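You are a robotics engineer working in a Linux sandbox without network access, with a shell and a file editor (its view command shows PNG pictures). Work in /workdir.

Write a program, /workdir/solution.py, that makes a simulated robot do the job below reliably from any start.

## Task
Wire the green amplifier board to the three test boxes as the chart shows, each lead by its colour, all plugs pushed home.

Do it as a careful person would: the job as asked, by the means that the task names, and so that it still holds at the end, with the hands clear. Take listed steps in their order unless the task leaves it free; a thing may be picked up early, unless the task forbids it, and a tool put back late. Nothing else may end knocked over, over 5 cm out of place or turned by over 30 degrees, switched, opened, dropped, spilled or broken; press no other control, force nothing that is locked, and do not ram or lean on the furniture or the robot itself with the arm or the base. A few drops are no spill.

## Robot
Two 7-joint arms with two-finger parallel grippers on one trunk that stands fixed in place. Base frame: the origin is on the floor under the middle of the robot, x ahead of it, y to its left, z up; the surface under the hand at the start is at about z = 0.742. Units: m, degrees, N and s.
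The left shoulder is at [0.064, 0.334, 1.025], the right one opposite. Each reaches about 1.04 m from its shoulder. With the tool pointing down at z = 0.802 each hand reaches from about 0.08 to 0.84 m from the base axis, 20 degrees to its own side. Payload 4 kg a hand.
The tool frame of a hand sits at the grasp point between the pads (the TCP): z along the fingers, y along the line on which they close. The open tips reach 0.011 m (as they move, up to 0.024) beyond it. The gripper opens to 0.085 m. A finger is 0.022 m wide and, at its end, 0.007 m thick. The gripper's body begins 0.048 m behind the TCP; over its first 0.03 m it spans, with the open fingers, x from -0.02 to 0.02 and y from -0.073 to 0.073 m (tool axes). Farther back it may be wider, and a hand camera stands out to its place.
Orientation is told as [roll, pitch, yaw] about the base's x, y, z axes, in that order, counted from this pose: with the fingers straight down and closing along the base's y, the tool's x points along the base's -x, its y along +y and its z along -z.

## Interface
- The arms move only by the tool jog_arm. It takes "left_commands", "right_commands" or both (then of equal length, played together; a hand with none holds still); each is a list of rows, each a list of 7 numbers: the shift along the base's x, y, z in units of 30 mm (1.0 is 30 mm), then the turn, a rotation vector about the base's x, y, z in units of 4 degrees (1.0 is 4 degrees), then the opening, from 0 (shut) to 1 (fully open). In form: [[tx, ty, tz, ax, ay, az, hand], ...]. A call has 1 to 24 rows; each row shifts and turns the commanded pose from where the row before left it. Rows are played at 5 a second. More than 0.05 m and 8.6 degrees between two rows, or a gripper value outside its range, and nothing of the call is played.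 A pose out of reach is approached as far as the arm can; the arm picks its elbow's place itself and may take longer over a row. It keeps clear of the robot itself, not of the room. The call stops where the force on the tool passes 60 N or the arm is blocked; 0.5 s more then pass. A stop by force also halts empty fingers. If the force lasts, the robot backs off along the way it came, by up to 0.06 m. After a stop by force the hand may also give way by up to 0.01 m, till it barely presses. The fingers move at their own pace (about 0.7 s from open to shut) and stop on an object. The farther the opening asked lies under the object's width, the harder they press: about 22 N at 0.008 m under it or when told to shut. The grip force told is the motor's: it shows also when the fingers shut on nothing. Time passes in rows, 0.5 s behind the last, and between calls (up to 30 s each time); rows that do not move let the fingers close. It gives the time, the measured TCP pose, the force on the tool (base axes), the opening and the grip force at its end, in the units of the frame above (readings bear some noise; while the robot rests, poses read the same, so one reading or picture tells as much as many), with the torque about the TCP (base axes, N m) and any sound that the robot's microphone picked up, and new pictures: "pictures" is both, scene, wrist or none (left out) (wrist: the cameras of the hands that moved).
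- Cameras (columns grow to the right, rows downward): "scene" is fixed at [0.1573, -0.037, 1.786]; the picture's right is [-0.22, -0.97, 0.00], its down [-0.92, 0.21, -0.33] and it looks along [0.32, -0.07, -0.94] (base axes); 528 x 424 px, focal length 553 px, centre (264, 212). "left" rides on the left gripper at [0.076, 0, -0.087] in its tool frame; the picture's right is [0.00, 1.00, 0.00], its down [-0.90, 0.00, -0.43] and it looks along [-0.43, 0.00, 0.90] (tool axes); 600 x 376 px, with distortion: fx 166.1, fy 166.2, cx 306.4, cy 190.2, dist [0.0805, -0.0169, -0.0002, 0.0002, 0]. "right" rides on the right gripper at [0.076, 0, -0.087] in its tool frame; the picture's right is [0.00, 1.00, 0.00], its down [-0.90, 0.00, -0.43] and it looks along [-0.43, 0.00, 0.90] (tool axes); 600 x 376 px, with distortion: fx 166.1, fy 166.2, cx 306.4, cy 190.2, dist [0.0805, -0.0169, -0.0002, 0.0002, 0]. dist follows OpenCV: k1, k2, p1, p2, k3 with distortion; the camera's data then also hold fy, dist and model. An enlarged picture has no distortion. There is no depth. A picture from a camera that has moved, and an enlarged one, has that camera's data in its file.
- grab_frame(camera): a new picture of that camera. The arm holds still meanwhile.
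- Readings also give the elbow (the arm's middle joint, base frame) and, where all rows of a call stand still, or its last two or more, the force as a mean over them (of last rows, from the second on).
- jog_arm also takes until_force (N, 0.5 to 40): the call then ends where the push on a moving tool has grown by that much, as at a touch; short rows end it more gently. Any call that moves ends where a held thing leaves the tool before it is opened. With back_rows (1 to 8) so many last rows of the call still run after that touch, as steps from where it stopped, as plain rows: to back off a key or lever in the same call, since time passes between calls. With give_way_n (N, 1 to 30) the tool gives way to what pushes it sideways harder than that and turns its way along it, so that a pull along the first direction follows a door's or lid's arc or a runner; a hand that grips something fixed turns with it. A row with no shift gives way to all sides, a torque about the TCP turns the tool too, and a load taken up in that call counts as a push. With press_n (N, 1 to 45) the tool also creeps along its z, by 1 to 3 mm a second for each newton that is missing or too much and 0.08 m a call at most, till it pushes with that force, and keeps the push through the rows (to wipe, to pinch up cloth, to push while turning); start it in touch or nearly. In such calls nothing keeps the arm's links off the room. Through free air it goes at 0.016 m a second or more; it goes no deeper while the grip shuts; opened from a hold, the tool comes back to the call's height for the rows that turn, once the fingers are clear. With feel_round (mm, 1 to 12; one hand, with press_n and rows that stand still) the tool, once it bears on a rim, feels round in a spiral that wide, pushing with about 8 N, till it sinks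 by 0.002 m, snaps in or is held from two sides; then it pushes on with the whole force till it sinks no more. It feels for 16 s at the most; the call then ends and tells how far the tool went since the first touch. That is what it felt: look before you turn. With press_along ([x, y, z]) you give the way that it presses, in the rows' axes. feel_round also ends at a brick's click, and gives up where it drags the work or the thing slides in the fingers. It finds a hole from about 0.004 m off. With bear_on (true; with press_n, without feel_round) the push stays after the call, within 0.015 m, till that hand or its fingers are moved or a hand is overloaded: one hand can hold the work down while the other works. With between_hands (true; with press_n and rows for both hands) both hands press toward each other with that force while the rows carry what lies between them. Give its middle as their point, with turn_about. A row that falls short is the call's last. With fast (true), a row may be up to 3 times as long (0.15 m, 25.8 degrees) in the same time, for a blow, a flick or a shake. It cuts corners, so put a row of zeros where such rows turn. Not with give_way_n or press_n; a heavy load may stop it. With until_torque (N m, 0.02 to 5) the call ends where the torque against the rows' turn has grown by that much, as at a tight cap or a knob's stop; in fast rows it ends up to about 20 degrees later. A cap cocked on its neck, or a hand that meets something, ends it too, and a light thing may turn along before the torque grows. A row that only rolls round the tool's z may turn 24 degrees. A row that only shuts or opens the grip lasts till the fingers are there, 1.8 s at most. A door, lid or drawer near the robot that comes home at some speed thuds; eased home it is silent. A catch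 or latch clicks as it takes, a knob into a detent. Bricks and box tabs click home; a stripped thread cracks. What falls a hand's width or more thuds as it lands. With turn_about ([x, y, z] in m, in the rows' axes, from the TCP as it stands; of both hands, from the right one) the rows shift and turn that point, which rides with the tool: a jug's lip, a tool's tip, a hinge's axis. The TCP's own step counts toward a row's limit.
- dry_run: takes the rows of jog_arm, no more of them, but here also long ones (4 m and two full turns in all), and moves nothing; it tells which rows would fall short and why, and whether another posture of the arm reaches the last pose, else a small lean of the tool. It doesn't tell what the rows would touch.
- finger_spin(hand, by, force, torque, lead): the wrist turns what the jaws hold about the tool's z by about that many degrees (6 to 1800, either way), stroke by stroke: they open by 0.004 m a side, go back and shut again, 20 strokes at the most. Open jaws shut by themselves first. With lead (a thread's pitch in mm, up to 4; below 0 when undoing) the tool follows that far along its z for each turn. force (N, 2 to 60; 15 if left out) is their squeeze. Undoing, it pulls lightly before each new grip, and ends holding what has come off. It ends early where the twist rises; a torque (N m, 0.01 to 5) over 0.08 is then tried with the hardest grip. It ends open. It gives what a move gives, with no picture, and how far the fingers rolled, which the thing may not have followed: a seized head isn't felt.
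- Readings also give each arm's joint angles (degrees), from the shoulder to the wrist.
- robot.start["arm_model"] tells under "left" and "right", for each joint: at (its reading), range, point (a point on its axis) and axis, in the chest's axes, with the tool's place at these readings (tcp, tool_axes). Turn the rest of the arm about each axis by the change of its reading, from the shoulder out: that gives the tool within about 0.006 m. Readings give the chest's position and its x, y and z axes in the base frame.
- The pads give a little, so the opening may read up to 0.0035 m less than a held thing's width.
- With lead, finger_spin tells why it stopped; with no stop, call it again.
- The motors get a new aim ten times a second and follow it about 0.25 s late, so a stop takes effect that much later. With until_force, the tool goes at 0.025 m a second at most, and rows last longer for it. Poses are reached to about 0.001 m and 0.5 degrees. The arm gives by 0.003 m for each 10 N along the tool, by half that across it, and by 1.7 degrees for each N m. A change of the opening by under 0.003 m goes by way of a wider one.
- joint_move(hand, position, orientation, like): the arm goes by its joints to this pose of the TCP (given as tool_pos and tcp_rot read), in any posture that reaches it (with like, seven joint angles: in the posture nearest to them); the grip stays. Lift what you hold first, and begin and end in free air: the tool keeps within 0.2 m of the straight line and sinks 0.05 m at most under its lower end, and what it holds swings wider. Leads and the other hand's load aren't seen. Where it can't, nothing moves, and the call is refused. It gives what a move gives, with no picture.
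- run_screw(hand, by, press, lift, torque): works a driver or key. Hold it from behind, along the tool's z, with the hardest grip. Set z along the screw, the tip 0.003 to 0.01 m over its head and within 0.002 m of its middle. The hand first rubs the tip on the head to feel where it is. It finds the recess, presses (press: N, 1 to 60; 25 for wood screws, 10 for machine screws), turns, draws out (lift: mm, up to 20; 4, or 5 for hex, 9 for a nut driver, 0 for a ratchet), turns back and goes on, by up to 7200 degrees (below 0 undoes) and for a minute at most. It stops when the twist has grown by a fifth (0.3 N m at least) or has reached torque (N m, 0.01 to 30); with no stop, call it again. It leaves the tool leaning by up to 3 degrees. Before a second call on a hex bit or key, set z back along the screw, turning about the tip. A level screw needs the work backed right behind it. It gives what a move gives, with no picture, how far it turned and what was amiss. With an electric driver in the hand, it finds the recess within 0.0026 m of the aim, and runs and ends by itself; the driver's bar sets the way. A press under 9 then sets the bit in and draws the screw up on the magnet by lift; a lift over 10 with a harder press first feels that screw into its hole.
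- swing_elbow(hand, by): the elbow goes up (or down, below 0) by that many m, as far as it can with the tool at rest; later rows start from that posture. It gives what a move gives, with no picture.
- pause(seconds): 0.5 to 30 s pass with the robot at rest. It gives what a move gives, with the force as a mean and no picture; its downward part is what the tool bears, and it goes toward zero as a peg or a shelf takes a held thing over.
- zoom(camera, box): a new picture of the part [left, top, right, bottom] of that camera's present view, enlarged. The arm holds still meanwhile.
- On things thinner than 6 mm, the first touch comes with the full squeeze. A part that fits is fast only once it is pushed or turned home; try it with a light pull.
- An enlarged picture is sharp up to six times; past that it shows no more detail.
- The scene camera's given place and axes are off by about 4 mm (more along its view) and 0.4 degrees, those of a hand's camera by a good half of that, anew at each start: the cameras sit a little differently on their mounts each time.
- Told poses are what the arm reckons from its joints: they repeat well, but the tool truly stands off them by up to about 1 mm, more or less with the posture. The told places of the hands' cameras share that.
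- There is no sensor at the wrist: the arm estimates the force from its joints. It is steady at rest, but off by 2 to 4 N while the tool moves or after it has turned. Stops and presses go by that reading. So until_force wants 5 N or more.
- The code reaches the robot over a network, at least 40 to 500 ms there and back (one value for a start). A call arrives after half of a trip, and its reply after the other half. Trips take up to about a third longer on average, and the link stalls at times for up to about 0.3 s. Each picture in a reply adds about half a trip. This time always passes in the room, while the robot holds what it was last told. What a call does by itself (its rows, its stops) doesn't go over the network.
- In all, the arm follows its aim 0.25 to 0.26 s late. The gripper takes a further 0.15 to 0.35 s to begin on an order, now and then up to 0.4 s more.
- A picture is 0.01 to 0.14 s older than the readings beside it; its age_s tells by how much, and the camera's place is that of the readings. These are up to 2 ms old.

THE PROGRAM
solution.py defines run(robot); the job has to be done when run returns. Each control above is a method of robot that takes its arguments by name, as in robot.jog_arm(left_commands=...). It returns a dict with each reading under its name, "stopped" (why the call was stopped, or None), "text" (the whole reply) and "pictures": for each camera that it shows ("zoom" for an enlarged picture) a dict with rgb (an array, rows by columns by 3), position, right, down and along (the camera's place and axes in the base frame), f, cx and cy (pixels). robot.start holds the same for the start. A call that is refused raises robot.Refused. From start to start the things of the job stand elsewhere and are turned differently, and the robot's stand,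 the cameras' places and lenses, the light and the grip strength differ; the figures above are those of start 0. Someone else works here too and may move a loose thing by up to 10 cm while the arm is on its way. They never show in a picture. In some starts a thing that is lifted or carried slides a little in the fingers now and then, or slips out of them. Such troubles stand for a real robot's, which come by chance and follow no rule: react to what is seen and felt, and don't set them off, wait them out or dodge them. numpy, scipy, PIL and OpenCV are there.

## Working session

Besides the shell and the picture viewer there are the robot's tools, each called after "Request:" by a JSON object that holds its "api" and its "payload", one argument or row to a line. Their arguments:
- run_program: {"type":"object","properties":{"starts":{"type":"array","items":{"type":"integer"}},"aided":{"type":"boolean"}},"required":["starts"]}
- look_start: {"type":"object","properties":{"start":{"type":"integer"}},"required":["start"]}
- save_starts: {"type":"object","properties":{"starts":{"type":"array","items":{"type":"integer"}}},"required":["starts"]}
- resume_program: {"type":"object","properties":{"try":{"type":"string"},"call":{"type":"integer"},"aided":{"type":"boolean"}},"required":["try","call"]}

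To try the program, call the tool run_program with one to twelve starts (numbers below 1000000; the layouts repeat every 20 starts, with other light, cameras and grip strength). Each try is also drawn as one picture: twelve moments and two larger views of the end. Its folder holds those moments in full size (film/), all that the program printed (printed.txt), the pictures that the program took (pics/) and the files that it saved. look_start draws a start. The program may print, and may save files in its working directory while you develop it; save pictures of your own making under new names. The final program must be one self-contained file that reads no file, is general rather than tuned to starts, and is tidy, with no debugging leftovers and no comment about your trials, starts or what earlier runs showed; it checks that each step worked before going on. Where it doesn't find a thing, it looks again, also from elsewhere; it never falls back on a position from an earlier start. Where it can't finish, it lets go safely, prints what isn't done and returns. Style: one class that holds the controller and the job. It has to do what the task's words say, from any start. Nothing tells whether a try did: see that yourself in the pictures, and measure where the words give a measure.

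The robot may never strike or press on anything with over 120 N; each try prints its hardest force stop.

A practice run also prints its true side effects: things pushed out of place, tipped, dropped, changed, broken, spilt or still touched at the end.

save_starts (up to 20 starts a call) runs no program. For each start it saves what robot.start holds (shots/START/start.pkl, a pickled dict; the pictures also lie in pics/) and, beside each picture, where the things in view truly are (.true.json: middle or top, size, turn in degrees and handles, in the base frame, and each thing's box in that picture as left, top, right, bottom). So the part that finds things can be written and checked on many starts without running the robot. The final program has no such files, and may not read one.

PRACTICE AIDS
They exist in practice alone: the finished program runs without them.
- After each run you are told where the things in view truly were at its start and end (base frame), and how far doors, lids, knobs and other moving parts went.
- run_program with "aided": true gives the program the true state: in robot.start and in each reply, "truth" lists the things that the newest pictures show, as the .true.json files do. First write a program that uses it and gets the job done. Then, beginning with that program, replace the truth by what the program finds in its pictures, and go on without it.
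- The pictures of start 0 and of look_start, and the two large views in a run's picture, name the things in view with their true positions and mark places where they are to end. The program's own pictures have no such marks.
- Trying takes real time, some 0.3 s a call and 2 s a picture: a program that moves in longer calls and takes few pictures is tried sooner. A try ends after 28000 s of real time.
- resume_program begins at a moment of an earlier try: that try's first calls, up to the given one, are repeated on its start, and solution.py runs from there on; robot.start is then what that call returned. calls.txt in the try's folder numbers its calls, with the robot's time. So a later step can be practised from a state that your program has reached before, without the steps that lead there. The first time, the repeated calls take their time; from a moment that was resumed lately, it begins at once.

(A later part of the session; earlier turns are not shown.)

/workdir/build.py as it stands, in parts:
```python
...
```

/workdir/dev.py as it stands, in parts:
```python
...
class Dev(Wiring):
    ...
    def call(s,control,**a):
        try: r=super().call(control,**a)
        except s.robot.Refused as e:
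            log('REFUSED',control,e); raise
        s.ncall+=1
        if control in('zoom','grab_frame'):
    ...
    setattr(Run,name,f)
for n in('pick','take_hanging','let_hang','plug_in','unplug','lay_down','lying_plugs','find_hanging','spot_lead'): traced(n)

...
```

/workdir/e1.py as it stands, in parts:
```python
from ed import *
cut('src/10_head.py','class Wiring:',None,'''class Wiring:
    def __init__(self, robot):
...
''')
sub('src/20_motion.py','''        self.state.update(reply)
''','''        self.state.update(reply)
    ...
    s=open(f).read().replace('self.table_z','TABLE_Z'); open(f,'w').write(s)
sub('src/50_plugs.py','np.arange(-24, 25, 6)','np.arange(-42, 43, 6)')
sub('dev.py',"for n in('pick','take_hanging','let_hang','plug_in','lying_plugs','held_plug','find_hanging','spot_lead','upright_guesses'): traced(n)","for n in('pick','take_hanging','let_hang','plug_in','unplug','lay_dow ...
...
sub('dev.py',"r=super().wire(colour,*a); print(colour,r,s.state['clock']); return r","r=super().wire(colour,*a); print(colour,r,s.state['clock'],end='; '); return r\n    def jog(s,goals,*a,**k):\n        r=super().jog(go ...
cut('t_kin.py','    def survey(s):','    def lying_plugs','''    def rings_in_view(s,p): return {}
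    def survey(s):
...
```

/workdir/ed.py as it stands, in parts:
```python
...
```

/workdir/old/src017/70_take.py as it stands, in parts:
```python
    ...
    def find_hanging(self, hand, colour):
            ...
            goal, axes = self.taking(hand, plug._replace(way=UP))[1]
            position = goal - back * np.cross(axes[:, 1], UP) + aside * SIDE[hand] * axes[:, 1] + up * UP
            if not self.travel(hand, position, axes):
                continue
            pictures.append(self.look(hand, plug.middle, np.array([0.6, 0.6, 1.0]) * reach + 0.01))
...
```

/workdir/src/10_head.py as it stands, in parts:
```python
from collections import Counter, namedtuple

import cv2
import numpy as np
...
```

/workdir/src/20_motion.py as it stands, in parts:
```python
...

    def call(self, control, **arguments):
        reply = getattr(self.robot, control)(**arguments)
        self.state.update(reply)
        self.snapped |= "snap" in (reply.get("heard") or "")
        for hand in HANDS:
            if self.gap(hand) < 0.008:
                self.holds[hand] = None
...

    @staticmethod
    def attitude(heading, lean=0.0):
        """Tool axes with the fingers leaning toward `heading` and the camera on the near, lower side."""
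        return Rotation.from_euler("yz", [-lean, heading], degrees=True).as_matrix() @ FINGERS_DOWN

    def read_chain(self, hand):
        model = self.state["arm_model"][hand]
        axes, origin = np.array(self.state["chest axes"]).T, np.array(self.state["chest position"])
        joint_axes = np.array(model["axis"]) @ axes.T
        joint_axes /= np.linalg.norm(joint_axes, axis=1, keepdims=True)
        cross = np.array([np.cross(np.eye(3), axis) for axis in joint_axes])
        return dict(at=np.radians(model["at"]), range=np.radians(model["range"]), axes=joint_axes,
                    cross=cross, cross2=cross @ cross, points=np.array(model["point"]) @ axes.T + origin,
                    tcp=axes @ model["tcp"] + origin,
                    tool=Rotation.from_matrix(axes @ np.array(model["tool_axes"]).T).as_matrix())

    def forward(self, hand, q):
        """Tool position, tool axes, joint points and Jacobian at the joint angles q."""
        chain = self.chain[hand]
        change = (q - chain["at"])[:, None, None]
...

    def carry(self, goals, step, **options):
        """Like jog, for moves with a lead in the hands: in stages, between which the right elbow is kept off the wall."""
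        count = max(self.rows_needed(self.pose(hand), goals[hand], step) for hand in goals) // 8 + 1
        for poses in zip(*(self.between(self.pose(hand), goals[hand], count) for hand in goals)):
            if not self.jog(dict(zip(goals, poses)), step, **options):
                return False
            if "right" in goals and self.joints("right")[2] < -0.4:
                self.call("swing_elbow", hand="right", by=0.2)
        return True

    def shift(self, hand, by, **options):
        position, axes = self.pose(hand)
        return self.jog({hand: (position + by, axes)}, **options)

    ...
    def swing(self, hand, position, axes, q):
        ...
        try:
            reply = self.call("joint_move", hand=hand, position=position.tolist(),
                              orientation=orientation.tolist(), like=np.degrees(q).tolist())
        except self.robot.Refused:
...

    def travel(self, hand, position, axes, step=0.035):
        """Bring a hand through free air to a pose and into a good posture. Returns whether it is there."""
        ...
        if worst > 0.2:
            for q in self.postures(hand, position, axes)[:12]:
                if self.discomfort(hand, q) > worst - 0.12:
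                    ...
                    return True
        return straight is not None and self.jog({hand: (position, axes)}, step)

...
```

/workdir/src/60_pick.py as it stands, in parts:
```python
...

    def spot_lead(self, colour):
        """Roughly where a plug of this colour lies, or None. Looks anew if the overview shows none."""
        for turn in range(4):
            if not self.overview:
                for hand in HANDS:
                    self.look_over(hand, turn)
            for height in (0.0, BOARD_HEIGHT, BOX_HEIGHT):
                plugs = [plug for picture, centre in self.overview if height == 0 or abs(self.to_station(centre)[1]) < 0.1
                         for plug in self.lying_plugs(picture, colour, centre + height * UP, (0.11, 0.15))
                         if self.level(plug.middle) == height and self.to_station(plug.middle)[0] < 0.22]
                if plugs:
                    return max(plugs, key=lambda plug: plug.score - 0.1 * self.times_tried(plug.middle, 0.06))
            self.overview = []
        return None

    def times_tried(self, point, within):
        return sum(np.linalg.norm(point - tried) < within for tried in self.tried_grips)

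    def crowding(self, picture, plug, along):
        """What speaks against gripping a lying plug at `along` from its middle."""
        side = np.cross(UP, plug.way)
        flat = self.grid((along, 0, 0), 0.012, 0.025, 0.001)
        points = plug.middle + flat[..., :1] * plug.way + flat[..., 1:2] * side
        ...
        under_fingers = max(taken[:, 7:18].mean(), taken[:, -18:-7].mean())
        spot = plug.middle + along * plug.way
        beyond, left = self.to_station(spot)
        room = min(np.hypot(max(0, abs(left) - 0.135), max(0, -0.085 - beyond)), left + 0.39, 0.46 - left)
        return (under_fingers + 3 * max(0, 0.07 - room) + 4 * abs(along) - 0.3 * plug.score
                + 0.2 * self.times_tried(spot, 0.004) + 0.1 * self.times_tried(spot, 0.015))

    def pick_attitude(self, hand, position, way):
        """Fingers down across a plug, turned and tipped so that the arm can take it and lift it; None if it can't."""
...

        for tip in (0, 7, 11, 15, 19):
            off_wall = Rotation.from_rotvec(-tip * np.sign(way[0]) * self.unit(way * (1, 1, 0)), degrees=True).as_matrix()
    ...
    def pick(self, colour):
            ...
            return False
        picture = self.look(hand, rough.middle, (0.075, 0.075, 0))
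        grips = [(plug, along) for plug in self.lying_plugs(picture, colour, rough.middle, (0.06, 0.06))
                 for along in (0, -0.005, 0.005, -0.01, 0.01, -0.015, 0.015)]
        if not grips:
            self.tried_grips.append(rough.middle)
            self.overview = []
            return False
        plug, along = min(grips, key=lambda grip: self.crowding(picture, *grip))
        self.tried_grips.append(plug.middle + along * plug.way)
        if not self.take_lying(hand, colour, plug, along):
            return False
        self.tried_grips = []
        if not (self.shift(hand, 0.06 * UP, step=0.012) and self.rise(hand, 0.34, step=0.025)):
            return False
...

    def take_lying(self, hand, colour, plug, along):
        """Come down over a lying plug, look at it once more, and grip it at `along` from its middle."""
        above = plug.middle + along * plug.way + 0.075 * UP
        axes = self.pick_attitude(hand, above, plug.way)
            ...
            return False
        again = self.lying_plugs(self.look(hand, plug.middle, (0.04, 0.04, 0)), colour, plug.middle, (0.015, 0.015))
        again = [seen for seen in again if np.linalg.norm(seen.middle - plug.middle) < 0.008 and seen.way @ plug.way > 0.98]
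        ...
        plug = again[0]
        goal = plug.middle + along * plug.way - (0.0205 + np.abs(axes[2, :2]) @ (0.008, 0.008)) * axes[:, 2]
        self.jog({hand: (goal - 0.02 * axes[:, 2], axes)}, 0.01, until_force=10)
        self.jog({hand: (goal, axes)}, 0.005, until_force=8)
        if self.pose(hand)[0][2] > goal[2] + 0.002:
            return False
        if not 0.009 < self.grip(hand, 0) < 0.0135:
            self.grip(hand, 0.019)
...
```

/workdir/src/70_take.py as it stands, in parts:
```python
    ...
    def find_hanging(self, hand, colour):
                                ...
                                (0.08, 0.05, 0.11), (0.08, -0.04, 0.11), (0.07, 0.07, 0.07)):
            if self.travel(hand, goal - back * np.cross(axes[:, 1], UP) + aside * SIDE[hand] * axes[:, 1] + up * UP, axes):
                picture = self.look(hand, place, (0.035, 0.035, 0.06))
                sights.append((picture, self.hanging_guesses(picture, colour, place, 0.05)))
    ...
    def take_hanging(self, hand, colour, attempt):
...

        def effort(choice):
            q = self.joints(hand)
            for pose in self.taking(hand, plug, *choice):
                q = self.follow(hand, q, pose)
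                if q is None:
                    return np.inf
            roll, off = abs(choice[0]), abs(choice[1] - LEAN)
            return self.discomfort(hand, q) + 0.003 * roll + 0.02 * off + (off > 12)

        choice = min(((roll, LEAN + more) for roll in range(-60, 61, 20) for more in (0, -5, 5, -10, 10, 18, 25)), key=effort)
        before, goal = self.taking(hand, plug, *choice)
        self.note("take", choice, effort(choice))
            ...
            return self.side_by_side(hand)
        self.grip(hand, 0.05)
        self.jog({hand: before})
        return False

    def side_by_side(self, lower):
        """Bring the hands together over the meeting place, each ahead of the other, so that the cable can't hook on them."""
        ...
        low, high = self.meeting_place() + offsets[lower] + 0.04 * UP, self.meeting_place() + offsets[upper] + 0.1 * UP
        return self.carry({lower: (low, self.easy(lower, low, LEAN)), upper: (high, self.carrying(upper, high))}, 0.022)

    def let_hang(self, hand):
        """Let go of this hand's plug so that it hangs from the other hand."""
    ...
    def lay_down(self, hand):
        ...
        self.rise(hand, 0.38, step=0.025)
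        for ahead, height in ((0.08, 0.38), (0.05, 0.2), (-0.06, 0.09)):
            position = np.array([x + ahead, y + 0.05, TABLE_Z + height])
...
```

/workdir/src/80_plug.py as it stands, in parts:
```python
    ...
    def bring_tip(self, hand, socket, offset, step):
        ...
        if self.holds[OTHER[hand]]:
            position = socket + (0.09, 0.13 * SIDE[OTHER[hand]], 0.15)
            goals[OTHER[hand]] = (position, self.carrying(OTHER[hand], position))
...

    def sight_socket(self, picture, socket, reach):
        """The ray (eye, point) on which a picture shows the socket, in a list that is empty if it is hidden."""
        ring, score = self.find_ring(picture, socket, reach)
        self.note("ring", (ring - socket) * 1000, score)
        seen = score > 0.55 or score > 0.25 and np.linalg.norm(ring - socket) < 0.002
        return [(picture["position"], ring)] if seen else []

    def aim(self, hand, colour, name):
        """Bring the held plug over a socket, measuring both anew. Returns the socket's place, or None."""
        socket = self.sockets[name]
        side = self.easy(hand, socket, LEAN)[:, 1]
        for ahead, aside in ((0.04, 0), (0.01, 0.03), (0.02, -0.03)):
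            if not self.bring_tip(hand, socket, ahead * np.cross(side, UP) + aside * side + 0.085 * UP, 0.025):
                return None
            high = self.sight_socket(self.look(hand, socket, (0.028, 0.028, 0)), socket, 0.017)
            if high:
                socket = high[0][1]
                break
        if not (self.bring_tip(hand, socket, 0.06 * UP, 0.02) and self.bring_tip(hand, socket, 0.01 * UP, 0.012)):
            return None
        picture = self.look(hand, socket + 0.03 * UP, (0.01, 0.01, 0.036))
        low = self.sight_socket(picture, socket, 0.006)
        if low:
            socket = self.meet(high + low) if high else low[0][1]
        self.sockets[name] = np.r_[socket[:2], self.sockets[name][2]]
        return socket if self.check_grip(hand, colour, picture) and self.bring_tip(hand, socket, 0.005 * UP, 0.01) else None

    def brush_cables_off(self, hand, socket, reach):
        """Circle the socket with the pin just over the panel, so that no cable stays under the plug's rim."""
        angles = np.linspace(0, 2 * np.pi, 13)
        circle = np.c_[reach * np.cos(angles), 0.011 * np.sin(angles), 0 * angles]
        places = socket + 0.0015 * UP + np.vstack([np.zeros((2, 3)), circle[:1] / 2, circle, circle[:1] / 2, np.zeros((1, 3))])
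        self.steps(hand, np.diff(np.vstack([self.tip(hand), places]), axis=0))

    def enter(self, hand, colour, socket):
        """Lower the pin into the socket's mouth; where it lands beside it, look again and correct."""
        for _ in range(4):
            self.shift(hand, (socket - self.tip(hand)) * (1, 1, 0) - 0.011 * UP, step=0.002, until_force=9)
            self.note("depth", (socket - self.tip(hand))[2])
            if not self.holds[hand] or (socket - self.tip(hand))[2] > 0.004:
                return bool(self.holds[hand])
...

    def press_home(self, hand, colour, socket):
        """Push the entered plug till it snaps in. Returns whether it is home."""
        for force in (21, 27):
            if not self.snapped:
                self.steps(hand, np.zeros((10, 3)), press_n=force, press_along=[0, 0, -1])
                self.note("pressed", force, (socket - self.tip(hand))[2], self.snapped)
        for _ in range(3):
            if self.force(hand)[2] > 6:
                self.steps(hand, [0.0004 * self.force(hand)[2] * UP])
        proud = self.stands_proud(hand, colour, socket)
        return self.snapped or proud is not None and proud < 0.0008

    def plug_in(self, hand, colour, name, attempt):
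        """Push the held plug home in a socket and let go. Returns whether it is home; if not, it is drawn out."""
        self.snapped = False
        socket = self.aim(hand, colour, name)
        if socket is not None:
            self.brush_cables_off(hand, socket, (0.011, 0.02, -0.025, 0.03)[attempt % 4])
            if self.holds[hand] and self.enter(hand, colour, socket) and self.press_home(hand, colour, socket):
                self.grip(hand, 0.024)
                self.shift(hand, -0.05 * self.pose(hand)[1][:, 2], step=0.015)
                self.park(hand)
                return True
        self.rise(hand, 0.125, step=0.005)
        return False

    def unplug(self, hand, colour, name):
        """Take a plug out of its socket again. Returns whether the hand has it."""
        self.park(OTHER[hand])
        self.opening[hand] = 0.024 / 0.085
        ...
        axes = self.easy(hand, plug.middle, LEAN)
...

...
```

```bash
cd /workdir; export OMP_NUM_THREADS=1; cat > /tmp/e.py <<'EOF'
from ed import *
f='src/60_pick.py'
cut(f,'    def pick_attitude(','        for tip in','''    @staticmethod
    def pinching(spot, axes, short=0.0):
        """The pose in which the fingertips reach just past a spot on a lying plug's axis, or stand `short` of that."""
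        return spot - (0.0205 + 0.008 * np.abs(axes[2, :2]).sum() + short) * axes[:, 2], axes

    def pick_attitude(self, hand, spot, way):
        """Fingers down across a plug, turned and tipped so that the arm can take it and lift it; None if it can't."""
        heading = np.degrees(np.arctan2(way[1], way[0]))

        def effort(axes):
            position = self.pinching(spot, axes)[0]
            for q in self.postures(hand, position, axes)[:1]:
                high = self.follow(hand, q, (position + 0.3 * UP, axes))
                if high is not None and self.clearance(hand, q) > 0.003:
                    return (self.discomfort(hand, q) + self.discomfort(hand, high) + 10 * (1 + axes[2, 2])
                            + 0.15 * np.abs(q - self.joints(hand)).max())
            return np.inf

''')
cut(f,'        above = plug.middle','        again = self','''        spot = plug.middle + along * plug.way
        axes = self.pick_attitude(hand, spot, plug.way)
        if axes is None or not (self.travel(hand, *self.pinching(spot, axes, 0.125))
                                and self.jog({hand: self.pinching(spot, axes, 0.055)})):
            return False
''')
cut(f,'        goal = plug.middle + along','        self.jog({hand: (goal, axes)}','''        goal = self.pinching(plug.middle + along * plug.way, axes)[0]
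        self.jog({hand: (goal - 0.02 * axes[:, 2], axes)}, 0.01, until_force=10)
''')
sub(f,'(0, 7, 11, 15, 19)','(0, 7, 10, 13, 16, 20)')
sub('t_kin.py',"            b=max(c,key","            if not c: print('   elbow stuck',np.degrees(q).round(),P[0].round(3),s.w.holds); break\n            b=max(c,key")
EOF
PYTHONPATH=. python3 /tmp/e.py; python3 build.py; (python3 t_kin.py 0 2 14 > /tmp/a.txt & python3 t_kin.py 9 3 12 > /tmp/b.txt; wait); cat /tmp/a.txt /tmp/b.txt | grep -v survey
```

```text
All six leads are plugged in.
== 0 [ 0.45 -0.17] t 811 joint moves 211 last black {'left': None, 'right': None} cpu 12
   take (-20, 60.0) 2.0339951413485196 [0.45 0.34 0.82] {'left': None, 'right': 'upright'}
   take (-20, 60.0) 2.2427130707150793 [0.48 0.19 0.86] {'left': None, 'right': 'upright'}
   tip 13
All six leads are plugged in.
== 2 [ 0.45 -0.07] t 830 joint moves 208 last black {'left': None, 'right': None} cpu 11
    pick clear 0.005 white [-13, 33, -15, 110, 32, 42, -27]
    take_lying/pick clear 0.005 white [-10, 40, -10, 113, 38, 33, -33]
    rise/pick clear 0.005 white [-14, 31, -16, 109, 30, 46, -24]
    side_by_side/take_hanging clear 0.01 black [47, 1, -3, 107, 65, 55, -92]
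    bring_tip/aim clear 0.004 green [-19, 34, -44, 115, -54, 11, -80]
   take (0, 60.0) 1.55464430120533 [-0.14  0.26  0.96] {'left': 'upright', 'right': None}
   take (0, 60.0) 1.5107711771070962 [0.45 0.   0.89] {'left': None, 'right': 'across'}
   take (-20, 60.0) 1.947764903613879 [0.48 0.19 0.86] {'left': None, 'right': 'upright'}
   take (0, 60.0) 1.7824051877972011 [0.42 0.4  0.81] {'left': None, 'right': 'upright'}
   take (-20, 53.0) 1.5374964180965025 [-0.26  0.36  0.89] {'left': 'across', 'right': None}
All six leads are plugged in.
== 14 [ 0.648 -0.072] t 886 joint moves 111 last black {'left': None, 'right': None} cpu 11
   elbow stuck [   5.   44.  -38.   77. -174.  -38.   37.] [0.62  0.062 0.962] {'left': 'across', 'right': 'upright'}
   take (-40, 45.0) 1.2729365703290512 [0.33 0.52 0.79] {'left': None, 'right': 'upright'}
All six leads are plugged in.
== 9 [ 0.548 -0.068] t 808 joint moves 512 last black {'left': None, 'right': None} cpu 9
    <genexpr>/take_hanging slack right 0.065 green [31, 39, -25, 31, -171, -99, 31]
    side_by_side/take_hanging slack right 0.02 green [6, 42, -36, 80, -174, -33, 34]
    let_hang slack right 0.016 green [6, 42, -38, 75, -174, -42, 36]
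   take (-60, 45.0) 1.0454075927782307 [-0.09  0.29  0.95] {'left': 'upright', 'right': None}
   take (0, 60.0) 1.928708963439328 [0.09 0.41 0.91] {'left': 'upright', 'right': None}
   take (40, 45.0) 1.012621134792361 [-0.14  0.43  0.89] {'left': 'across', 'right': None}
All six leads are plugged in.
== 3 [ 0.6  -0.17] t 825 joint moves 510 last black {'left': None, 'right': None} cpu 13
    rise/park clear -0.009 white [58, 53, -1, 55, 31, 50, 121]
    park/plug_in clear -0.002 white [57, 49, 0, 61, 31, 49, 119]
   take (-20, 45.0) 1.3792457555544686 [0.49 0.28 0.82] {'left': None, 'right': 'upright'}
   take (-20, 45.0) 1.360277312139885 [ 0.44 -0.02  0.9 ] {'left': None, 'right': 'upright'}
All six leads are plugged in.
== 12 [ 0.546 -0.17 ] t 794 joint moves 311 last black {'left': None, 'right': None} cpu 12
```

```bash
cd /workdir; export OMP_NUM_THREADS=1; cat > /tmp/e.py <<'EOF'
from ed import *
sub('src/80_plug.py','socket + (0.09, 0.13 * SIDE[OTHER[hand]], 0.15)','socket + (0.08, 0.15 * SIDE[OTHER[hand]], 0.14)')
f='src/70_take.py'
sub(f,'''        return self.carry({lower: (low, self.easy(lower, low, LEAN)), upper: (high, self.carrying(upper, high))}, 0.022)''',
'''        return self.carry({lower: (low, self.easy(lower, low, LEAN - 10, 15 * (lower == "right"))),
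                           upper: (high, self.carrying(upper, high))}, 0.022)''')
sub('t_kin.py',"(0.01 if kind=='clear' else 0.12 if 'slack' in kind else -1)","(0.004 if kind=='clear' else 0.1 if 'slack' in kind else 0.1)")
sub('t_kin.py',"if a[0]=='take' and a[2]>1:","if a[0]=='take' and a[2]>3:")
sub('t_kin.py',"if a[0]=='STEP' and not a[3]:","if a[0]=='STEP' and not a[3] and not FAIL:")
EOF
PYTHONPATH=. python3 /tmp/e.py; python3 build.py; (python3 t_kin.py 0 2 14 9 3 12 > /tmp/a.txt & FAIL=0.2 python3 t_kin.py 0 2 14 9 3 > /tmp/b.txt; wait); cat /tmp/a.txt /tmp/b.txt | grep -vE 'survey|no hang'
```

```text
All six leads are plugged in.
== 0 [ 0.45 -0.17] t 814 joint moves 211 last black {'left': None, 'right': None} cpu 12
   tip 13
All six leads are plugged in.
== 2 [ 0.45 -0.07] t 832 joint moves 307 last black {'left': None, 'right': None} cpu 12
    take_hanging j6 left 0.063 blue [21, 12, -4, 132, 25, -4, 136]
    side_by_side/take_hanging clear -0.002 black [47, 1, -3, 107, 65, 55, -92]
    side_by_side/take_hanging j6 left 0.014 blue [24, 18, -1, 126, 24, -1, 136]
All six leads are plugged in.
== 14 [ 0.648 -0.072] t 847 joint moves 211 last black {'left': None, 'right': None} cpu 12
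    take_hanging j6 left 0.0 green [-17, 22, -41, 127, 26, 0, 143]
    side_by_side/take_hanging j6 left 0.083 green [-10, 23, -35, 121, 25, 5, 141]
All six leads are plugged in.
== 9 [ 0.548 -0.068] t 797 joint moves 111 last black {'left': None, 'right': None} cpu 13
    <genexpr>/take_hanging slack right 0.082 white [14, 30, -1, 33, -22, 112, -45]
    take_hanging j6 left 0.072 green [-16, 21, -41, 126, 21, 4, 145]
    take_hanging j6 right 0.057 green [40, 26, -4, 112, -55, 3, -102]
All six leads are plugged in.
== 3 [ 0.6  -0.17] t 825 joint moves 410 last black {'left': None, 'right': None} cpu 11
    take_hanging j6 left 0.03 blue [56, 17, 20, 122, 28, 2, 109]
    take_hanging j6 right 0.004 red [57, 19, 18, 124, -62, 0, -114]
    rise/park clear -0.007 white [56, 53, -6, 54, 37, 51, 119]
    park/plug_in clear 0.001 white [55, 49, -6, 61, 36, 50, 116]
    park/plug_in j6 left 0.049 black [48, 35, 36, 78, 85, 3, 48]
All six leads are plugged in.
== 12 [ 0.546 -0.17 ] t 797 joint moves 311 last black {'left': None, 'right': None} cpu 10
All six leads are plugged in.
== 0 [ 0.45 -0.17] t 1107 joint moves 220 last black {'left': None, 'right': None} cpu 17
    brush_cables_off/plug_in j6 left 0.089 yellow [82, 41, 34, 115, 42, 5, 92]
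    enter/plug_in j6 left 0.093 yellow [82, 43, 33, 113, 41, 5, 92]
    press_home/plug_in j6 left 0.064 yellow [83, 45, 34, 113, 41, 4, 91]
    plug_in j6 left 0.064 yellow [83, 45, 34, 113, 41, 4, 91]
travel failed blue right [0.6   0.17  1.122] lay_down
   tip 13
All six leads are plugged in.
== 2 [ 0.45 -0.07] t 1095 joint moves 317 last black {'left': None, 'right': None} cpu 15
    bring_tip/aim clear -0.036 blue [-30, 34, -50, 119, -53, 8, -80]
    bring_tip/aim j6 left 0.037 blue [90, 46, 42, 114, 59, 2, 70]
    brush_cables_off/plug_in j6 left 0.004 blue [93, 47, 45, 116, 58, 0, 69]
    enter/plug_in j6 left 0.003 blue [92, 48, 44, 114, 58, 0, 69]
    press_home/plug_in j6 left 0.056 blue [93, 51, 46, 114, 57, -3, 69]
    plug_in j6 left 0.026 blue [94, 49, 45, 115, 58, -1, 69]
travel failed white right [0.6   0.168 1.122] lay_down
All six leads are plugged in.
== 14 [ 0.648 -0.072] t 1042 joint moves 19 last black {'left': None, 'right': None} cpu 16
    side_by_side/take_hanging clear 0.001 yellow [18, 31, 1, 73, -64, 67, 93]
All six leads are plugged in.
== 9 [ 0.548 -0.068] t 1023 joint moves 216 last black {'left': None, 'right': None} cpu 17
    <genexpr>/take_hanging slack right 0.082 white [14, 30, -1, 33, -22, 112, -45]
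    side_by_side/take_hanging j6 left 0.078 black [67, 21, 45, 126, 119, -4, 17]
    park/plug_in j6 left 0.051 black [72, 39, 51, 99, 96, 3, 35]
All six leads are plugged in.
== 3 [ 0.6  -0.17] t 977 joint moves 315 last black {'left': None, 'right': None} cpu 14
    rise/park clear -0.006 white [54, 52, -13, 61, 53, 49, 106]
    park/plug_in clear 0.002 white [52, 48, -13, 67, 52, 49, 103]
```

```bash
cd /workdir; export OMP_NUM_THREADS=1; cat > /tmp/e.py <<'EOF'
from ed import *
cut('src/20_motion.py','    def carry(','    def shift(','''    def carry(self, goals, step, **options):
        """Like jog, for moves with a lead in the hands: in stages, between which an elbow that has sunk is raised."""
        count = max(self.rows_needed(self.pose(hand), goals[hand], step) for hand in goals) // 7 + 1
        for poses in zip(*(self.between(self.pose(hand), goals[hand], count) for hand in goals)):
            for hand, pose in zip(goals, poses):
                ahead = self.follow(hand, self.joints(hand), pose)
                if abs(self.joints(hand)[2]) > (0.15 if ahead is None or abs(ahead[2]) > 0.5 else 0.45):
                    self.call("swing_elbow", hand=hand, by=0.2)
            if not self.jog(dict(zip(goals, poses)), step, **options):
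                return False
        return True

''')
sub('src/70_take.py','((0.08, 0.38), (0.05, 0.2), (-0.06, 0.09))','((0.04, 0.38), (0.04, 0.2), (-0.07, 0.09))')
EOF
PYTHONPATH=. python3 /tmp/e.py; python3 build.py; (python3 t_kin.py 0 2 14 9 3 12 > /tmp/a.txt & FAIL=0.2 python3 t_kin.py 0 2 14 9 3 > /tmp/b.txt; wait); cat /tmp/a.txt /tmp/b.txt | grep -vE 'survey|no hang|All six|take_hanging j6'
```

```text
== 0 [ 0.45 -0.17] t 835 joint moves 1310 last black {'left': None, 'right': None} cpu 15
   tip 13
   elbow stuck [ 71.  18.  50. 114. 182. -34. -38.] [0.49  0.17  0.962] {'left': 'upright', 'right': 'upright'}
   elbow stuck [ 77.  24.  45. 111. 181. -29. -41.] [0.487 0.068 0.945] {'left': 'upright', 'right': 'upright'}
   elbow stuck [ 80.  31.  41. 105. 180. -25. -41.] [ 0.484 -0.034  0.929] {'left': 'upright', 'right': 'upright'}
   elbow stuck [ 81.  39.  36.  95. 180. -24. -40.] [ 0.482 -0.137  0.912] {'left': 'upright', 'right': 'upright'}
   elbow stuck [ 87.  39.  39. 103. 180. -18. -44.] [ 0.443 -0.125  0.888] {'left': 'upright', 'right': 'upright'}
   elbow stuck [ 86.  45.  37. 105. 178. -11. -45.] [ 0.443 -0.125  0.837] {'left': 'upright', 'right': 'upright'}
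== 2 [ 0.45 -0.07] t 857 joint moves 2308 last black {'left': None, 'right': None} cpu 12
    side_by_side/take_hanging slack left -0.119 black [71, 18, 50, 114, 182, -34, -38]
    bring_tip/aim slack left -0.117 black [72, 19, 49, 114, 182, -32, -39]
    brush_cables_off/plug_in slack left -0.057 black [84, 45, 36, 105, 178, -10, -44]
    enter/plug_in slack left -0.047 black [86, 46, 36, 105, 178, -10, -45]
    press_home/plug_in clear -0.0 white [-19, 37, -27, 125, -96, 11, -35]
    press_home/plug_in slack left -0.038 black [85, 48, 36, 105, 177, -8, -45]
    plug_in clear -0.008 white [-22, 35, -29, 125, -87, 10, -43]
    plug_in slack left -0.047 black [90, 43, 39, 108, 178, -11, -46]
    rise/park slack left -0.104 black [94, 34, 45, 104, 181, -24, -45]
    park/plug_in slack left -0.104 black [94, 34, 45, 104, 181, -24, -45]
    park/plug_in j6 left 0.054 black [68, 25, 33, 101, 132, 3, 8]
== 14 [ 0.648 -0.072] t 854 joint moves 1509 last black {'left': None, 'right': None} cpu 14
    take_hanging slack left 0.077 white [-29, 32, -59, 112, 23, 27, 171]
== 9 [ 0.548 -0.068] t 832 joint moves 1709 last black {'left': None, 'right': None} cpu 14
    <genexpr>/take_hanging slack right 0.082 white [14, 30, -1, 33, -22, 112, -45]
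    side_by_side/take_hanging slack right 0.026 green [12, 47, -33, 64, -173, -55, 46]
    let_hang slack right 0.029 green [13, 48, -34, 58, -173, -63, 48]
    press_home/plug_in clear 0.002 white [-16, 43, -26, 107, -45, 12, -89]
    plug_in clear 0.002 white [-16, 43, -26, 107, -45, 12, -89]
   elbow stuck [ 74.  23.  45. 106. 177. -36. -34.] [0.49  0.07  0.962] {'left': 'upright', 'right': 'upright'}
== 3 [ 0.6  -0.17] t 865 joint moves 2409 last black {'left': None, 'right': None} cpu 13
    side_by_side/take_hanging slack left -0.032 black [74, 23, 45, 106, 177, -36, -34]
    bring_tip/aim slack left -0.012 black [74, 26, 44, 104, 176, -36, -33]
    brush_cables_off/plug_in slack left 0.076 black [71, 60, 34, 67, 171, -32, -39]
    enter/plug_in slack left 0.079 black [70, 62, 34, 64, 170, -33, -39]
    press_home/plug_in slack left 0.084 black [70, 63, 34, 64, 170, -31, -39]
    plug_in slack left 0.071 black [72, 59, 35, 68, 171, -32, -40]
    rise/park slack left 0.042 black [73, 52, 37, 65, 173, -42, -38]
    park/plug_in slack left 0.042 black [73, 52, 37, 65, 173, -42, -38]
== 12 [ 0.546 -0.17 ] t 822 joint moves 1608 last black {'left': None, 'right': None} cpu 13
== 0 [ 0.45 -0.17] t 1124 joint moves 1317 last black {'left': None, 'right': None} cpu 18
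   tip 13
   tip 13
== 2 [ 0.45 -0.07] t 1154 joint moves 1114 last black {'left': None, 'right': None} cpu 19
    press_home/plug_in j6 left 0.082 green [81, 43, 32, 116, 75, 5, 57]
    plug_in j6 left 0.082 green [81, 43, 32, 116, 75, 5, 57]
== 14 [ 0.648 -0.072] t 1061 joint moves 1413 last black {'left': None, 'right': None} cpu 15
    side_by_side/take_hanging clear 0.001 yellow [18, 31, 1, 73, -64, 67, 93]
   elbow stuck [ 73.  19.  54. 114. 178. -34. -35.] [0.49  0.172 0.962] {'left': 'upright', 'right': 'upright'}
   elbow stuck [ 77.  28.  49. 109. 176. -26. -37.] [0.52  0.071 0.945] {'left': 'upright', 'right': 'upright'}
   elbow stuck [ 79.  38.  47. 101. 175. -20. -39.] [ 0.549 -0.03   0.928] {'left': 'upright', 'right': 'upright'}
   elbow stuck [ 80.  49.  45.  90. 174. -17. -41.] [ 0.579 -0.131  0.911] {'left': 'upright', 'right': 'upright'}
== 9 [ 0.548 -0.068] t 1058 joint moves 1817 last black {'left': None, 'right': None} cpu 17
    <genexpr>/take_hanging slack right 0.082 white [14, 30, -1, 33, -22, 112, -45]
    side_by_side/take_hanging slack left -0.058 black [73, 19, 54, 114, 178, -34, -35]
    bring_tip/aim slack left -0.048 black [74, 21, 53, 113, 178, -32, -35]
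    brush_cables_off/plug_in clear -0.001 white [-17, 41, -27, 107, -34, 15, -100]
    brush_cables_off/plug_in slack left 0.057 black [83, 55, 44, 98, 172, -5, -45]
    brush_cables_off/plug_in j6 left 0.068 black [84, 55, 45, 100, 172, -4, -45]
    enter/plug_in clear 0.002 white [-16, 42, -27, 107, -34, 12, -100]
    enter/plug_in slack left 0.069 black [84, 56, 45, 98, 171, -5, -46]
    enter/plug_in j6 left 0.082 black [84, 57, 45, 98, 171, -5, -46]
    press_home/plug_in clear -0.002 white [-17, 43, -28, 107, -34, 11, -99]
    press_home/plug_in slack left 0.079 black [84, 58, 44, 98, 170, -4, -46]
    press_home/plug_in j6 left 0.066 black [84, 58, 44, 98, 170, -4, -46]
    plug_in clear -0.004 white [-19, 38, -28, 109, -34, 15, -100]
    plug_in slack left 0.076 black [88, 54, 47, 102, 171, -5, -47]
    plug_in j6 left 0.066 black [84, 58, 44, 98, 170, -4, -46]
    rise/park slack left 0.016 black [93, 44, 53, 100, 174, -17, -44]
    park/plug_in slack left 0.016 black [93, 44, 53, 100, 174, -17, -44]
    park/plug_in j6 left 0.076 black [80, 38, 46, 99, 151, -4, -18]
   elbow stuck [ 76.  24.  47. 106. 175. -36. -32.] [0.49  0.07  0.962] {'left': 'upright', 'right': 'upright'}
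== 3 [ 0.6  -0.17] t 1020 joint moves 2613 last black {'left': None, 'right': None} cpu 18
    rise/park slack left 0.027 green [80, 47, 44, 84, 173, -28, -41]
    side_by_side/take_hanging slack left 0.006 green [76, 24, 47, 106, 175, -36, -32]
    bring_tip/aim slack left 0.024 green [75, 26, 46, 104, 174, -35, -31]
    brush_cables_off/plug_in slack left 0.071 green [74, 56, 39, 85, 171, -17, -41]
    enter/plug_in slack left 0.077 green [74, 58, 40, 83, 171, -18, -42]
    press_home/plug_in slack left 0.085 green [74, 59, 39, 83, 170, -16, -42]
    plug_in slack left 0.074 green [78, 55, 41, 87, 171, -18, -43]
    park/plug_in slack left 0.027 green [80, 47, 44, 84, 173, -28, -41]
    park/plug_in j6 left 0.001 green [58, 34, 32, 87, 127, 0, 11]
```

```bash
cd /workdir; export OMP_NUM_THREADS=1; cat > /tmp/e.py <<'EOF'
from ed import *
sub('src/20_motion.py','''                if abs(self.joints(hand)[2]) > (0.15 if ahead is None or abs(ahead[2]) > 0.5 else 0.45):
''','''                tight = ahead is None or abs(ahead[2]) > 0.55 or self.clearance(hand, ahead) < 0.035
                if tight and abs(self.joints(hand)[2]) > 0.15:
''')
f='src/70_take.py'
cut(f,'        def effort(choice):','        choice = min(','''        def effort(choice):
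            q, cost = self.joints(hand), 0.0
            for pose in (*self.taking(hand, plug, *choice), self.beside(hand, hand)):
                q = self.follow(hand, q, pose)
                if q is None:
                    return np.inf
                cost += 0.5 * self.discomfort(hand, q) + 4 * max(0, 0.3 - q[5])
            roll, off = abs(choice[0]), abs(choice[1] - LEAN)
            return cost + 0.003 * roll + 0.02 * off + 2 * (off > 12)

''')
cut(f,'    def side_by_side(','    def let_hang(','''    def beside(self, hand, lower):
        """A hand's pose while both hold the lead: each is ahead of the other, so that the cable can't hook on them."""
        position = self.meeting_place() + ((-0.03, 0.05, 0) if hand == "left" else (0.1, -0.06, 0))
        if hand == lower:
            return position + 0.04 * UP, self.easy(hand, position, 25, 15 * (hand == "right"))
        return position + 0.1 * UP, self.carrying(hand, position)

    def side_by_side(self, lower):
        """Bring the hands together over the meeting place, the lead slack between them."""
        return self.carry({hand: self.beside(hand, lower) for hand in HANDS}, 0.022)

''')
EOF
PYTHONPATH=. python3 /tmp/e.py; python3 build.py; (python3 t_kin.py 0 2 14 9 3 12 > /tmp/a.txt & FAIL=0.2 python3 t_kin.py 0 2 14 9 3 > /tmp/b.txt; wait); cat /tmp/a.txt /tmp/b.txt | grep -vE 'survey|no hang|All six' | cut -c1-150
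```

```text
== 0 [ 0.45 -0.17] t 835 joint moves 1310 last black {'left': None, 'right': None} cpu 17
    side_by_side/take_hanging clear 0.004 blue [52, 7, -5, 100, 66, 53, -90]
    brush_cables_off/plug_in j6 right 0.053 green [-29, 37, -41, 126, -87, 3, -44]
    enter/plug_in j6 right 0.019 green [-31, 40, -43, 125, -85, 1, -44]
    press_home/plug_in clear -0.001 green [-37, 47, -53, 125, -78, -9, -47]
    press_home/plug_in j6 left 0.081 yellow [82, 44, 33, 113, 45, 5, 87]
    press_home/plug_in j6 right 0.0 yellow [-25, 42, -42, 123, -72, 0, -56]
    plug_in clear -0.001 green [-37, 47, -53, 125, -78, -9, -47]
    plug_in j6 left 0.081 yellow [82, 44, 33, 113, 45, 5, 87]
    plug_in j6 right 0.0 yellow [-25, 42, -42, 123, -72, 0, -56]
   take (0, 60.0) 3.092789233710378 [0.45 0.34 0.82] {'left': None, 'right': 'upright'}
   tip 13
== 2 [ 0.45 -0.07] t 829 joint moves 1207 last black {'left': None, 'right': None} cpu 18
== 14 [ 0.648 -0.072] t 807 joint moves 1509 last black {'left': None, 'right': None} cpu 16
== 9 [ 0.548 -0.068] t 812 joint moves 910 last black {'left': None, 'right': None} cpu 15
    <genexpr>/take_hanging slack right 0.082 white [14, 30, -1, 33, -22, 112, -45]
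== 3 [ 0.6  -0.17] t 840 joint moves 1408 last black {'left': None, 'right': None} cpu 16
    side_by_side/take_hanging clear 0.003 green [56, 7, 0, 93, 60, 55, -81]
== 12 [ 0.546 -0.17 ] t 826 joint moves 1810 last black {'left': None, 'right': None} cpu 17
== 0 [ 0.45 -0.17] t 1129 joint moves 1617 last black {'left': None, 'right': None} cpu 24
    brush_cables_off/plug_in j6 left 0.098 yellow [82, 41, 33, 114, 45, 6, 89]
    press_home/plug_in j6 left 0.073 yellow [83, 44, 34, 113, 44, 4, 88]
    plug_in j6 left 0.073 yellow [83, 44, 34, 113, 44, 4, 88]
   tip 13
travel failed white left [0.46 0.38 1.1 ] park
   tip 13
   take (-60, 35.0) inf [0.55 0.2  0.81] {'left': None, 'right': 'upright'}
== 2 [ 0.45 -0.07] t 1209 joint moves 1119 last black {'left': None, 'right': None} cpu 26
    press_home/plug_in j6 right 0.085 green [-13, 41, -35, 118, -63, 5, -67]
    plug_in j6 right 0.085 green [-13, 41, -35, 118, -63, 5, -67]
   take (-60, 35.0) inf [-0.15  0.5   0.85] {'left': None, 'right': 'upright'}
== 14 [ 0.648 -0.072] t 1179 joint moves 1515 last black {'left': None, 'right': None} cpu 18
    side_by_side/take_hanging clear 0.001 yellow [18, 31, 1, 73, -64, 67, 93]
   take (-60, 35.0) inf [ 0.51 -0.03  0.86] {'left': None, 'right': 'upright'}
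   take (-60, 35.0) inf [-0.26  0.02  0.97] {'left': None, 'right': 'upright'}
== 9 [ 0.548 -0.068] t 1232 joint moves 1318 last black {'left': None, 'right': None} cpu 22
    <genexpr>/take_hanging slack right 0.082 white [14, 30, -1, 33, -22, 112, -45]
== 3 [ 0.6  -0.17] t 950 joint moves 1613 last black {'left': None, 'right': None} cpu 19
```

```bash
cd /workdir; export OMP_NUM_THREADS=1; cat > /tmp/e.py <<'EOF'
from ed import *
f='src/20_motion.py'
sub(f,'''tight = ahead is None or abs(ahead[2]) > 0.55 or self.clearance(hand, ahead) < 0.035''','''tight = ahead is None or abs(ahead[2]) > 0.55 or ahead[5] < 0.3 or self.clearance(hand, ahead) < 0.035''')
sub(f,'''        reply = getattr(self.robot, control)(**arguments)
''','''        try:
            reply = getattr(self.robot, control)(**arguments)
        except self.robot.Refused as refusal:
            return {"stopped": f"refused: {refusal}"}
''') if 'def call' in open('/workdir/'+f).read() else sub('src/10_head.py','''        reply = getattr(self.robot, control)(**arguments)
''','''        try:
            reply = getattr(self.robot, control)(**arguments)
        except self.robot.Refused as refusal:
            return {"stopped": f"refused: {refusal}"}
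''')
cut(f,'''        try:
            reply = self.call("joint_move"''','    def travel(','''        return not self.call("joint_move", hand=hand, position=position.tolist(), orientation=orientation.tolist(),
                             like=np.degrees(q).tolist())["stopped"]

''')
cut(f,'''            for q in self.postures(hand, position, axes)[:12]:''','''        return straight is not None and self.jog''','''            better = (q for q in self.postures(hand, position, axes)[:12]
                      if self.discomfort(hand, q) < worst - 0.12 and self.sweep_is_clear(hand, q, lowest))
            start = self.joints(hand)
            for q in islice(better, 3):
                if self.swing(hand, position, axes, q):
                    return True
                if np.abs(self.joints(hand) - start).max() > 0.02:
                    return False
''')
sub('src/10_head.py','from collections import Counter, namedtuple\n','from collections import Counter, namedtuple\nfrom itertools import islice\n')

f='src/50_plugs.py'
cut(f,'    def lying_plugs(','    def hanging_guesses(','''    def fit_lying(self, pictures, colour, guess, propped):
        """Fit a plug that lies level at the guess's height or, if `propped`, may also be raised and tipped."""
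        shift, turn = [*np.eye(3)[:2] * 0.002], [np.cross(UP, guess.way) * 0.08]
        if propped:
            shift, turn = shift + [0.007 * self.unit(guess.middle - pictures[0]["position"])], turn + [0.25 * UP]
        return self.fit_plug(pictures, colour, guess, shift, turn)

    def lying_plugs(self, picture, colour, centre, reach, propped=False):
        """The plugs of a colour that lie within `reach` (x, y) of the centre, at about its height; best first."""
        points = self.grid(centre, reach[0] + 0.03, reach[1] + 0.03, 0.001)
        plugs = [max((self.fit_lying([picture], colour, guess._replace(way=sign * guess.way), propped) for sign in (1, -1)),
                     key=lambda fit: fit.score)
                 for guess in self.scan_plugs(picture, colour, points, np.radians(np.arange(0, 360, 7.5)), 4)]
        return self.distinct([plug for plug in plugs if plug.score > 0.38], 0.009)

''')

f='src/60_pick.py'
cut(f,'    def spot_lead(','    def times_tried(','''    def spot_lead(self, colour):
        """Roughly where a plug of this colour lies, or None. Looks anew, from elsewhere, if the overview shows none."""
        for turn in range(4):
            if not self.overview:
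                for hand in HANDS:
                    self.look_over(hand, turn)
            for propped, height in product((False, True), (0.0, BOARD_HEIGHT, BOX_HEIGHT)):
                plugs = [plug for picture, centre in self.overview if height == 0 or abs(self.to_station(centre)[1]) < 0.1
                         for plug in self.lying_plugs(picture, colour, centre + height * UP, (0.11, 0.15), propped)
                         if (propped or self.level(plug.middle) == height) and self.to_station(plug.middle)[0] < 0.22
                         and self.times_tried(plug.middle, 0.02) < 3]
                if plugs:
                    return max(plugs, key=lambda plug: plug.score - 0.1 * self.times_tried(plug.middle, 0.06))
            self.overview = []
        return None

''')
sub('src/10_head.py','import islice\n','import islice, product\n')
sub(f,'''        side = np.cross(UP, plug.way)
        flat''','''        side = self.unit(np.cross(UP, plug.way))
        flat''')
cut(f,'        picture = self.look(hand, rough.middle','        self.tried_grips = []\n','''        picture = self.look(hand, rough.middle, (0.075, 0.075, 0))
        plugs = (self.lying_plugs(picture, colour, rough.middle, (0.06, 0.06), rough.way[2] != 0)
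                 or self.lying_plugs(picture, colour, rough.middle, (0.06, 0.06), True))
        if not plugs:
            self.tried_grips.append(rough.middle)
            return False
        plug, along = min(product(plugs, (0, -0.005, 0.005, -0.01, 0.01, -0.015, 0.015)),
                          key=lambda grip: self.crowding(picture, *grip))
        self.tried_grips.append(plug.middle + along * plug.way)
        if not self.take_lying(hand, colour, plug, along, picture):
            return False
''')
sub(f,'def take_lying(self, hand, colour, plug, along):','def take_lying(self, hand, colour, plug, along, first_picture):')
cut(f,'        again = self.lying_plugs','        if not 0.009 < self.grip','''        propped = plug.way[2] != 0
        pictures = [self.look(hand, plug.middle, (0.04, 0.04, 0))] + [first_picture] * int(propped)
        plug = self.fit_lying(pictures, colour, plug, propped)
        self.note("lying", plug, along)
        if plug.score < 0.3:
            return False
        goal = self.pinching(plug.middle + along * plug.way, axes)[0]
        self.jog({hand: (goal - 0.02 * axes[:, 2], axes)}, 0.01, until_force=10)
        self.jog({hand: (goal + 0.004 * propped * axes[:, 2], axes)}, 0.005, until_force=8)
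        if self.pose(hand)[0][2] > goal[2] + 0.002:
            return False
''')
f='src/70_take.py'
sub(f,'''            if self.travel(hand, goal - back * np.cross(axes[:, 1], UP) + aside * SIDE[hand] * axes[:, 1] + up * UP, axes):
''','''            position = goal - back * np.cross(axes[:, 1], UP) + aside * SIDE[hand] * axes[:, 1] + up * UP
            if self.holds[OTHER[hand]] and self.travel(hand, position, axes):
''')

f='src/80_plug.py'
cut(f,'    def sight_socket(','    def enter(','''    def sight_socket(self, picture, socket, reach):
        """The ray (eye, point) on which a picture shows the socket, in a list that is empty if it is hidden, and its score."""
        ring, score = self.find_ring(picture, socket, reach)
        self.note("ring", (ring - socket) * 1000, score)
        seen = score > 0.55 or score > 0.25 and np.linalg.norm(ring - socket) < 0.002
        return [(picture["position"], ring)] * int(seen), score

    def aim(self, hand, colour, name):
        """Bring the held plug over a socket, measuring both anew. Returns the socket's place, or None, and how bare it is."""
        socket, bare = self.sockets[name], 0.0
        side = self.easy(hand, socket, LEAN)[:, 1]
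        for ahead, aside in ((0.04, 0), (0.01, 0.03), (0.02, -0.03)):
            if not self.bring_tip(hand, socket, ahead * np.cross(side, UP) + aside * side + 0.085 * UP, 0.025):
                return None, bare
            high, bare = self.sight_socket(self.look(hand, socket, (0.028, 0.028, 0)), socket, 0.017)
            if high:
                socket = high[0][1]
                break
        if not (self.bring_tip(hand, socket, 0.06 * UP, 0.02) and self.bring_tip(hand, socket, 0.01 * UP, 0.012)):
            return None, bare
        picture = self.look(hand, socket + 0.03 * UP, (0.01, 0.01, 0.036))
        low, score = self.sight_socket(picture, socket, 0.006)
        if low:
            socket = self.meet(high + low) if high else low[0][1]
        self.sockets[name] = np.r_[socket[:2], self.sockets[name][2]]
        ready = self.check_grip(hand, colour, picture) and self.bring_tip(hand, socket, 0.005 * UP, 0.01)
        return socket if ready else None, max(bare, score)

    def brush_cables_off(self, hand, socket):
        """Draw the pin over the panel, across the socket and out to four sides, so that no cable stays under the rim."""
        self.shift(hand, socket + (0.009, 0, 0.005) - self.tip(hand))
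        self.shift(hand, -0.008 * UP, step=0.001, until_force=5)
        centre = np.r_[socket[:2], min(self.tip(hand)[2], socket[2]) + 0.0004]
        for way in np.array([(1, 1, 0), (-1, -1, 0), (-1, 1, 0), (1, -1, 0)]) / np.sqrt(2):
            stroke = centre + np.outer(np.linspace(-0.01, 0.027, 9), way)
            places = [self.tip(hand), self.tip(hand) + 0.018 * UP, stroke[0] + 0.018 * UP, stroke[0] + 0.006 * UP,
                      stroke[0], *stroke]
            self.steps(hand, np.diff(places, axis=0))
        self.shift(hand, 0.018 * UP)
        self.shift(hand, socket + 0.018 * UP - self.tip(hand), step=0.015)
        self.shift(hand, -0.013 * UP, step=0.005)

''')
cut(f,'    def press_home(','    def unplug(','''    def press_home(self, hand, colour, socket):
        """Push the entered plug till it snaps in. Returns how far from home it is then seen to be, or None."""
        for force in (21, 27):
            if not self.snapped:
                self.steps(hand, np.zeros((10, 3)), press_n=force, press_along=[0, 0, -1])
                self.note("pressed", force, (socket - self.tip(hand))[2], self.snapped)
        for _ in range(3):
            if self.force(hand)[2] > 6:
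                self.steps(hand, [0.0004 * self.force(hand)[2] * UP])
        return self.stands_proud(hand, colour, socket)

    def plug_in(self, hand, colour, name, attempt):
        """Push the held plug home in a socket and let go. Returns whether it is home; if not, it is drawn out."""
        self.snapped = False
        socket, bare = self.aim(hand, colour, name)
        if socket is not None and (bare < 0.7 or attempt > 0):
            self.brush_cables_off(hand, socket)
        if socket is not None and self.holds[hand] and self.enter(hand, colour, socket):
            proud = self.press_home(hand, colour, socket)
            if self.snapped:
                # A plug that has snapped into a box would lift the box if it were drawn out.
                home = proud is None or proud < 0.0018 or name[0] == "box" or attempt > 2
            else:
                home = proud is not None and proud < 0.0008
            if home:
                self.grip(hand, 0.024)
                self.shift(hand, -0.05 * self.pose(hand)[1][:, 2], step=0.015)
                self.park(hand)
                return True
        self.rise(hand, 0.125, step=0.005)
        return False

''')
f='src/90_job.py'
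sub(f,'''                failures[step] += 1
''','''                failures[step] += 1
                self.overview = []
''')
sub('src/80_plug.py','''        self.shift(hand, 0.035 * UP, step=0.003)
        self.overview = []
''','''        self.shift(hand, 0.035 * UP, step=0.003)
''')
sub('src/70_take.py','''        self.grip(hand, 0.05)
        self.overview = []
''','''        self.grip(hand, 0.05)
''')
sub('t_kin.py','def lying_plugs(s,p,colour,c,reach):','def lying_plugs(s,p,colour,c,reach,propped=False):')
sub('t_kin.py',"s.shift(hand,socket-0.017*UP-s.tip(hand)); return True","s.shift(hand,socket-0.017*UP-s.tip(hand)); return 0.0")
sub('dev.py','''        try: r=super().call(control,**a)
        except s.robot.Refused as e:
            log('REFUSED',control,e); raise
''','''        r=super().call(control,**a)
        if 'clock' not in r: log('REFUSED',control,r['stopped']); return r
''')
sub('dev.py',"for n in('pick','take_hanging','let_hang','plug_in','unplug','lay_down','lying_plugs','find_hanging','spot_lead'): traced(n)","for n in('pick','take_hanging','let_hang','plug_in','unplug','lay_down','find_hanging','spot_lead'): traced(n)")
EOF
PYTHONPATH=. python3 /tmp/e.py; python3 build.py; (python3 t_kin.py 0 2 14  > /tmp/a.txt & FAIL=0.2 python3 t_kin.py 0 2 > /tmp/b.txt; wait); cat /tmp/a.txt /tmp/b.txt | grep -vE 'survey|no hang|All six' | cut -c1-150
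```

```text
== 0 [ 0.45 -0.17] t 787 joint moves 1610 last black {'left': None, 'right': None} cpu 17
   take (0, 60.0) 3.0895809576193107 [0.45 0.34 0.82] {'left': None, 'right': 'upright'}
   tip 13
== 2 [ 0.45 -0.07] t 785 joint moves 1707 last black {'left': None, 'right': None} cpu 13
== 14 [ 0.648 -0.072] t 753 joint moves 1509 last black {'left': None, 'right': None} cpu 15
== 0 [ 0.45 -0.17] t 1087 joint moves 1716 last black {'left': None, 'right': None} cpu 22
   tip 13
travel failed white left [0.46 0.38 1.1 ] park
   tip 13
   take (-60, 35.0) inf [0.55 0.2  0.81] {'left': None, 'right': 'upright'}
== 2 [ 0.45 -0.07] t 1224 joint moves 1719 last black {'left': None, 'right': None} cpu 21
```

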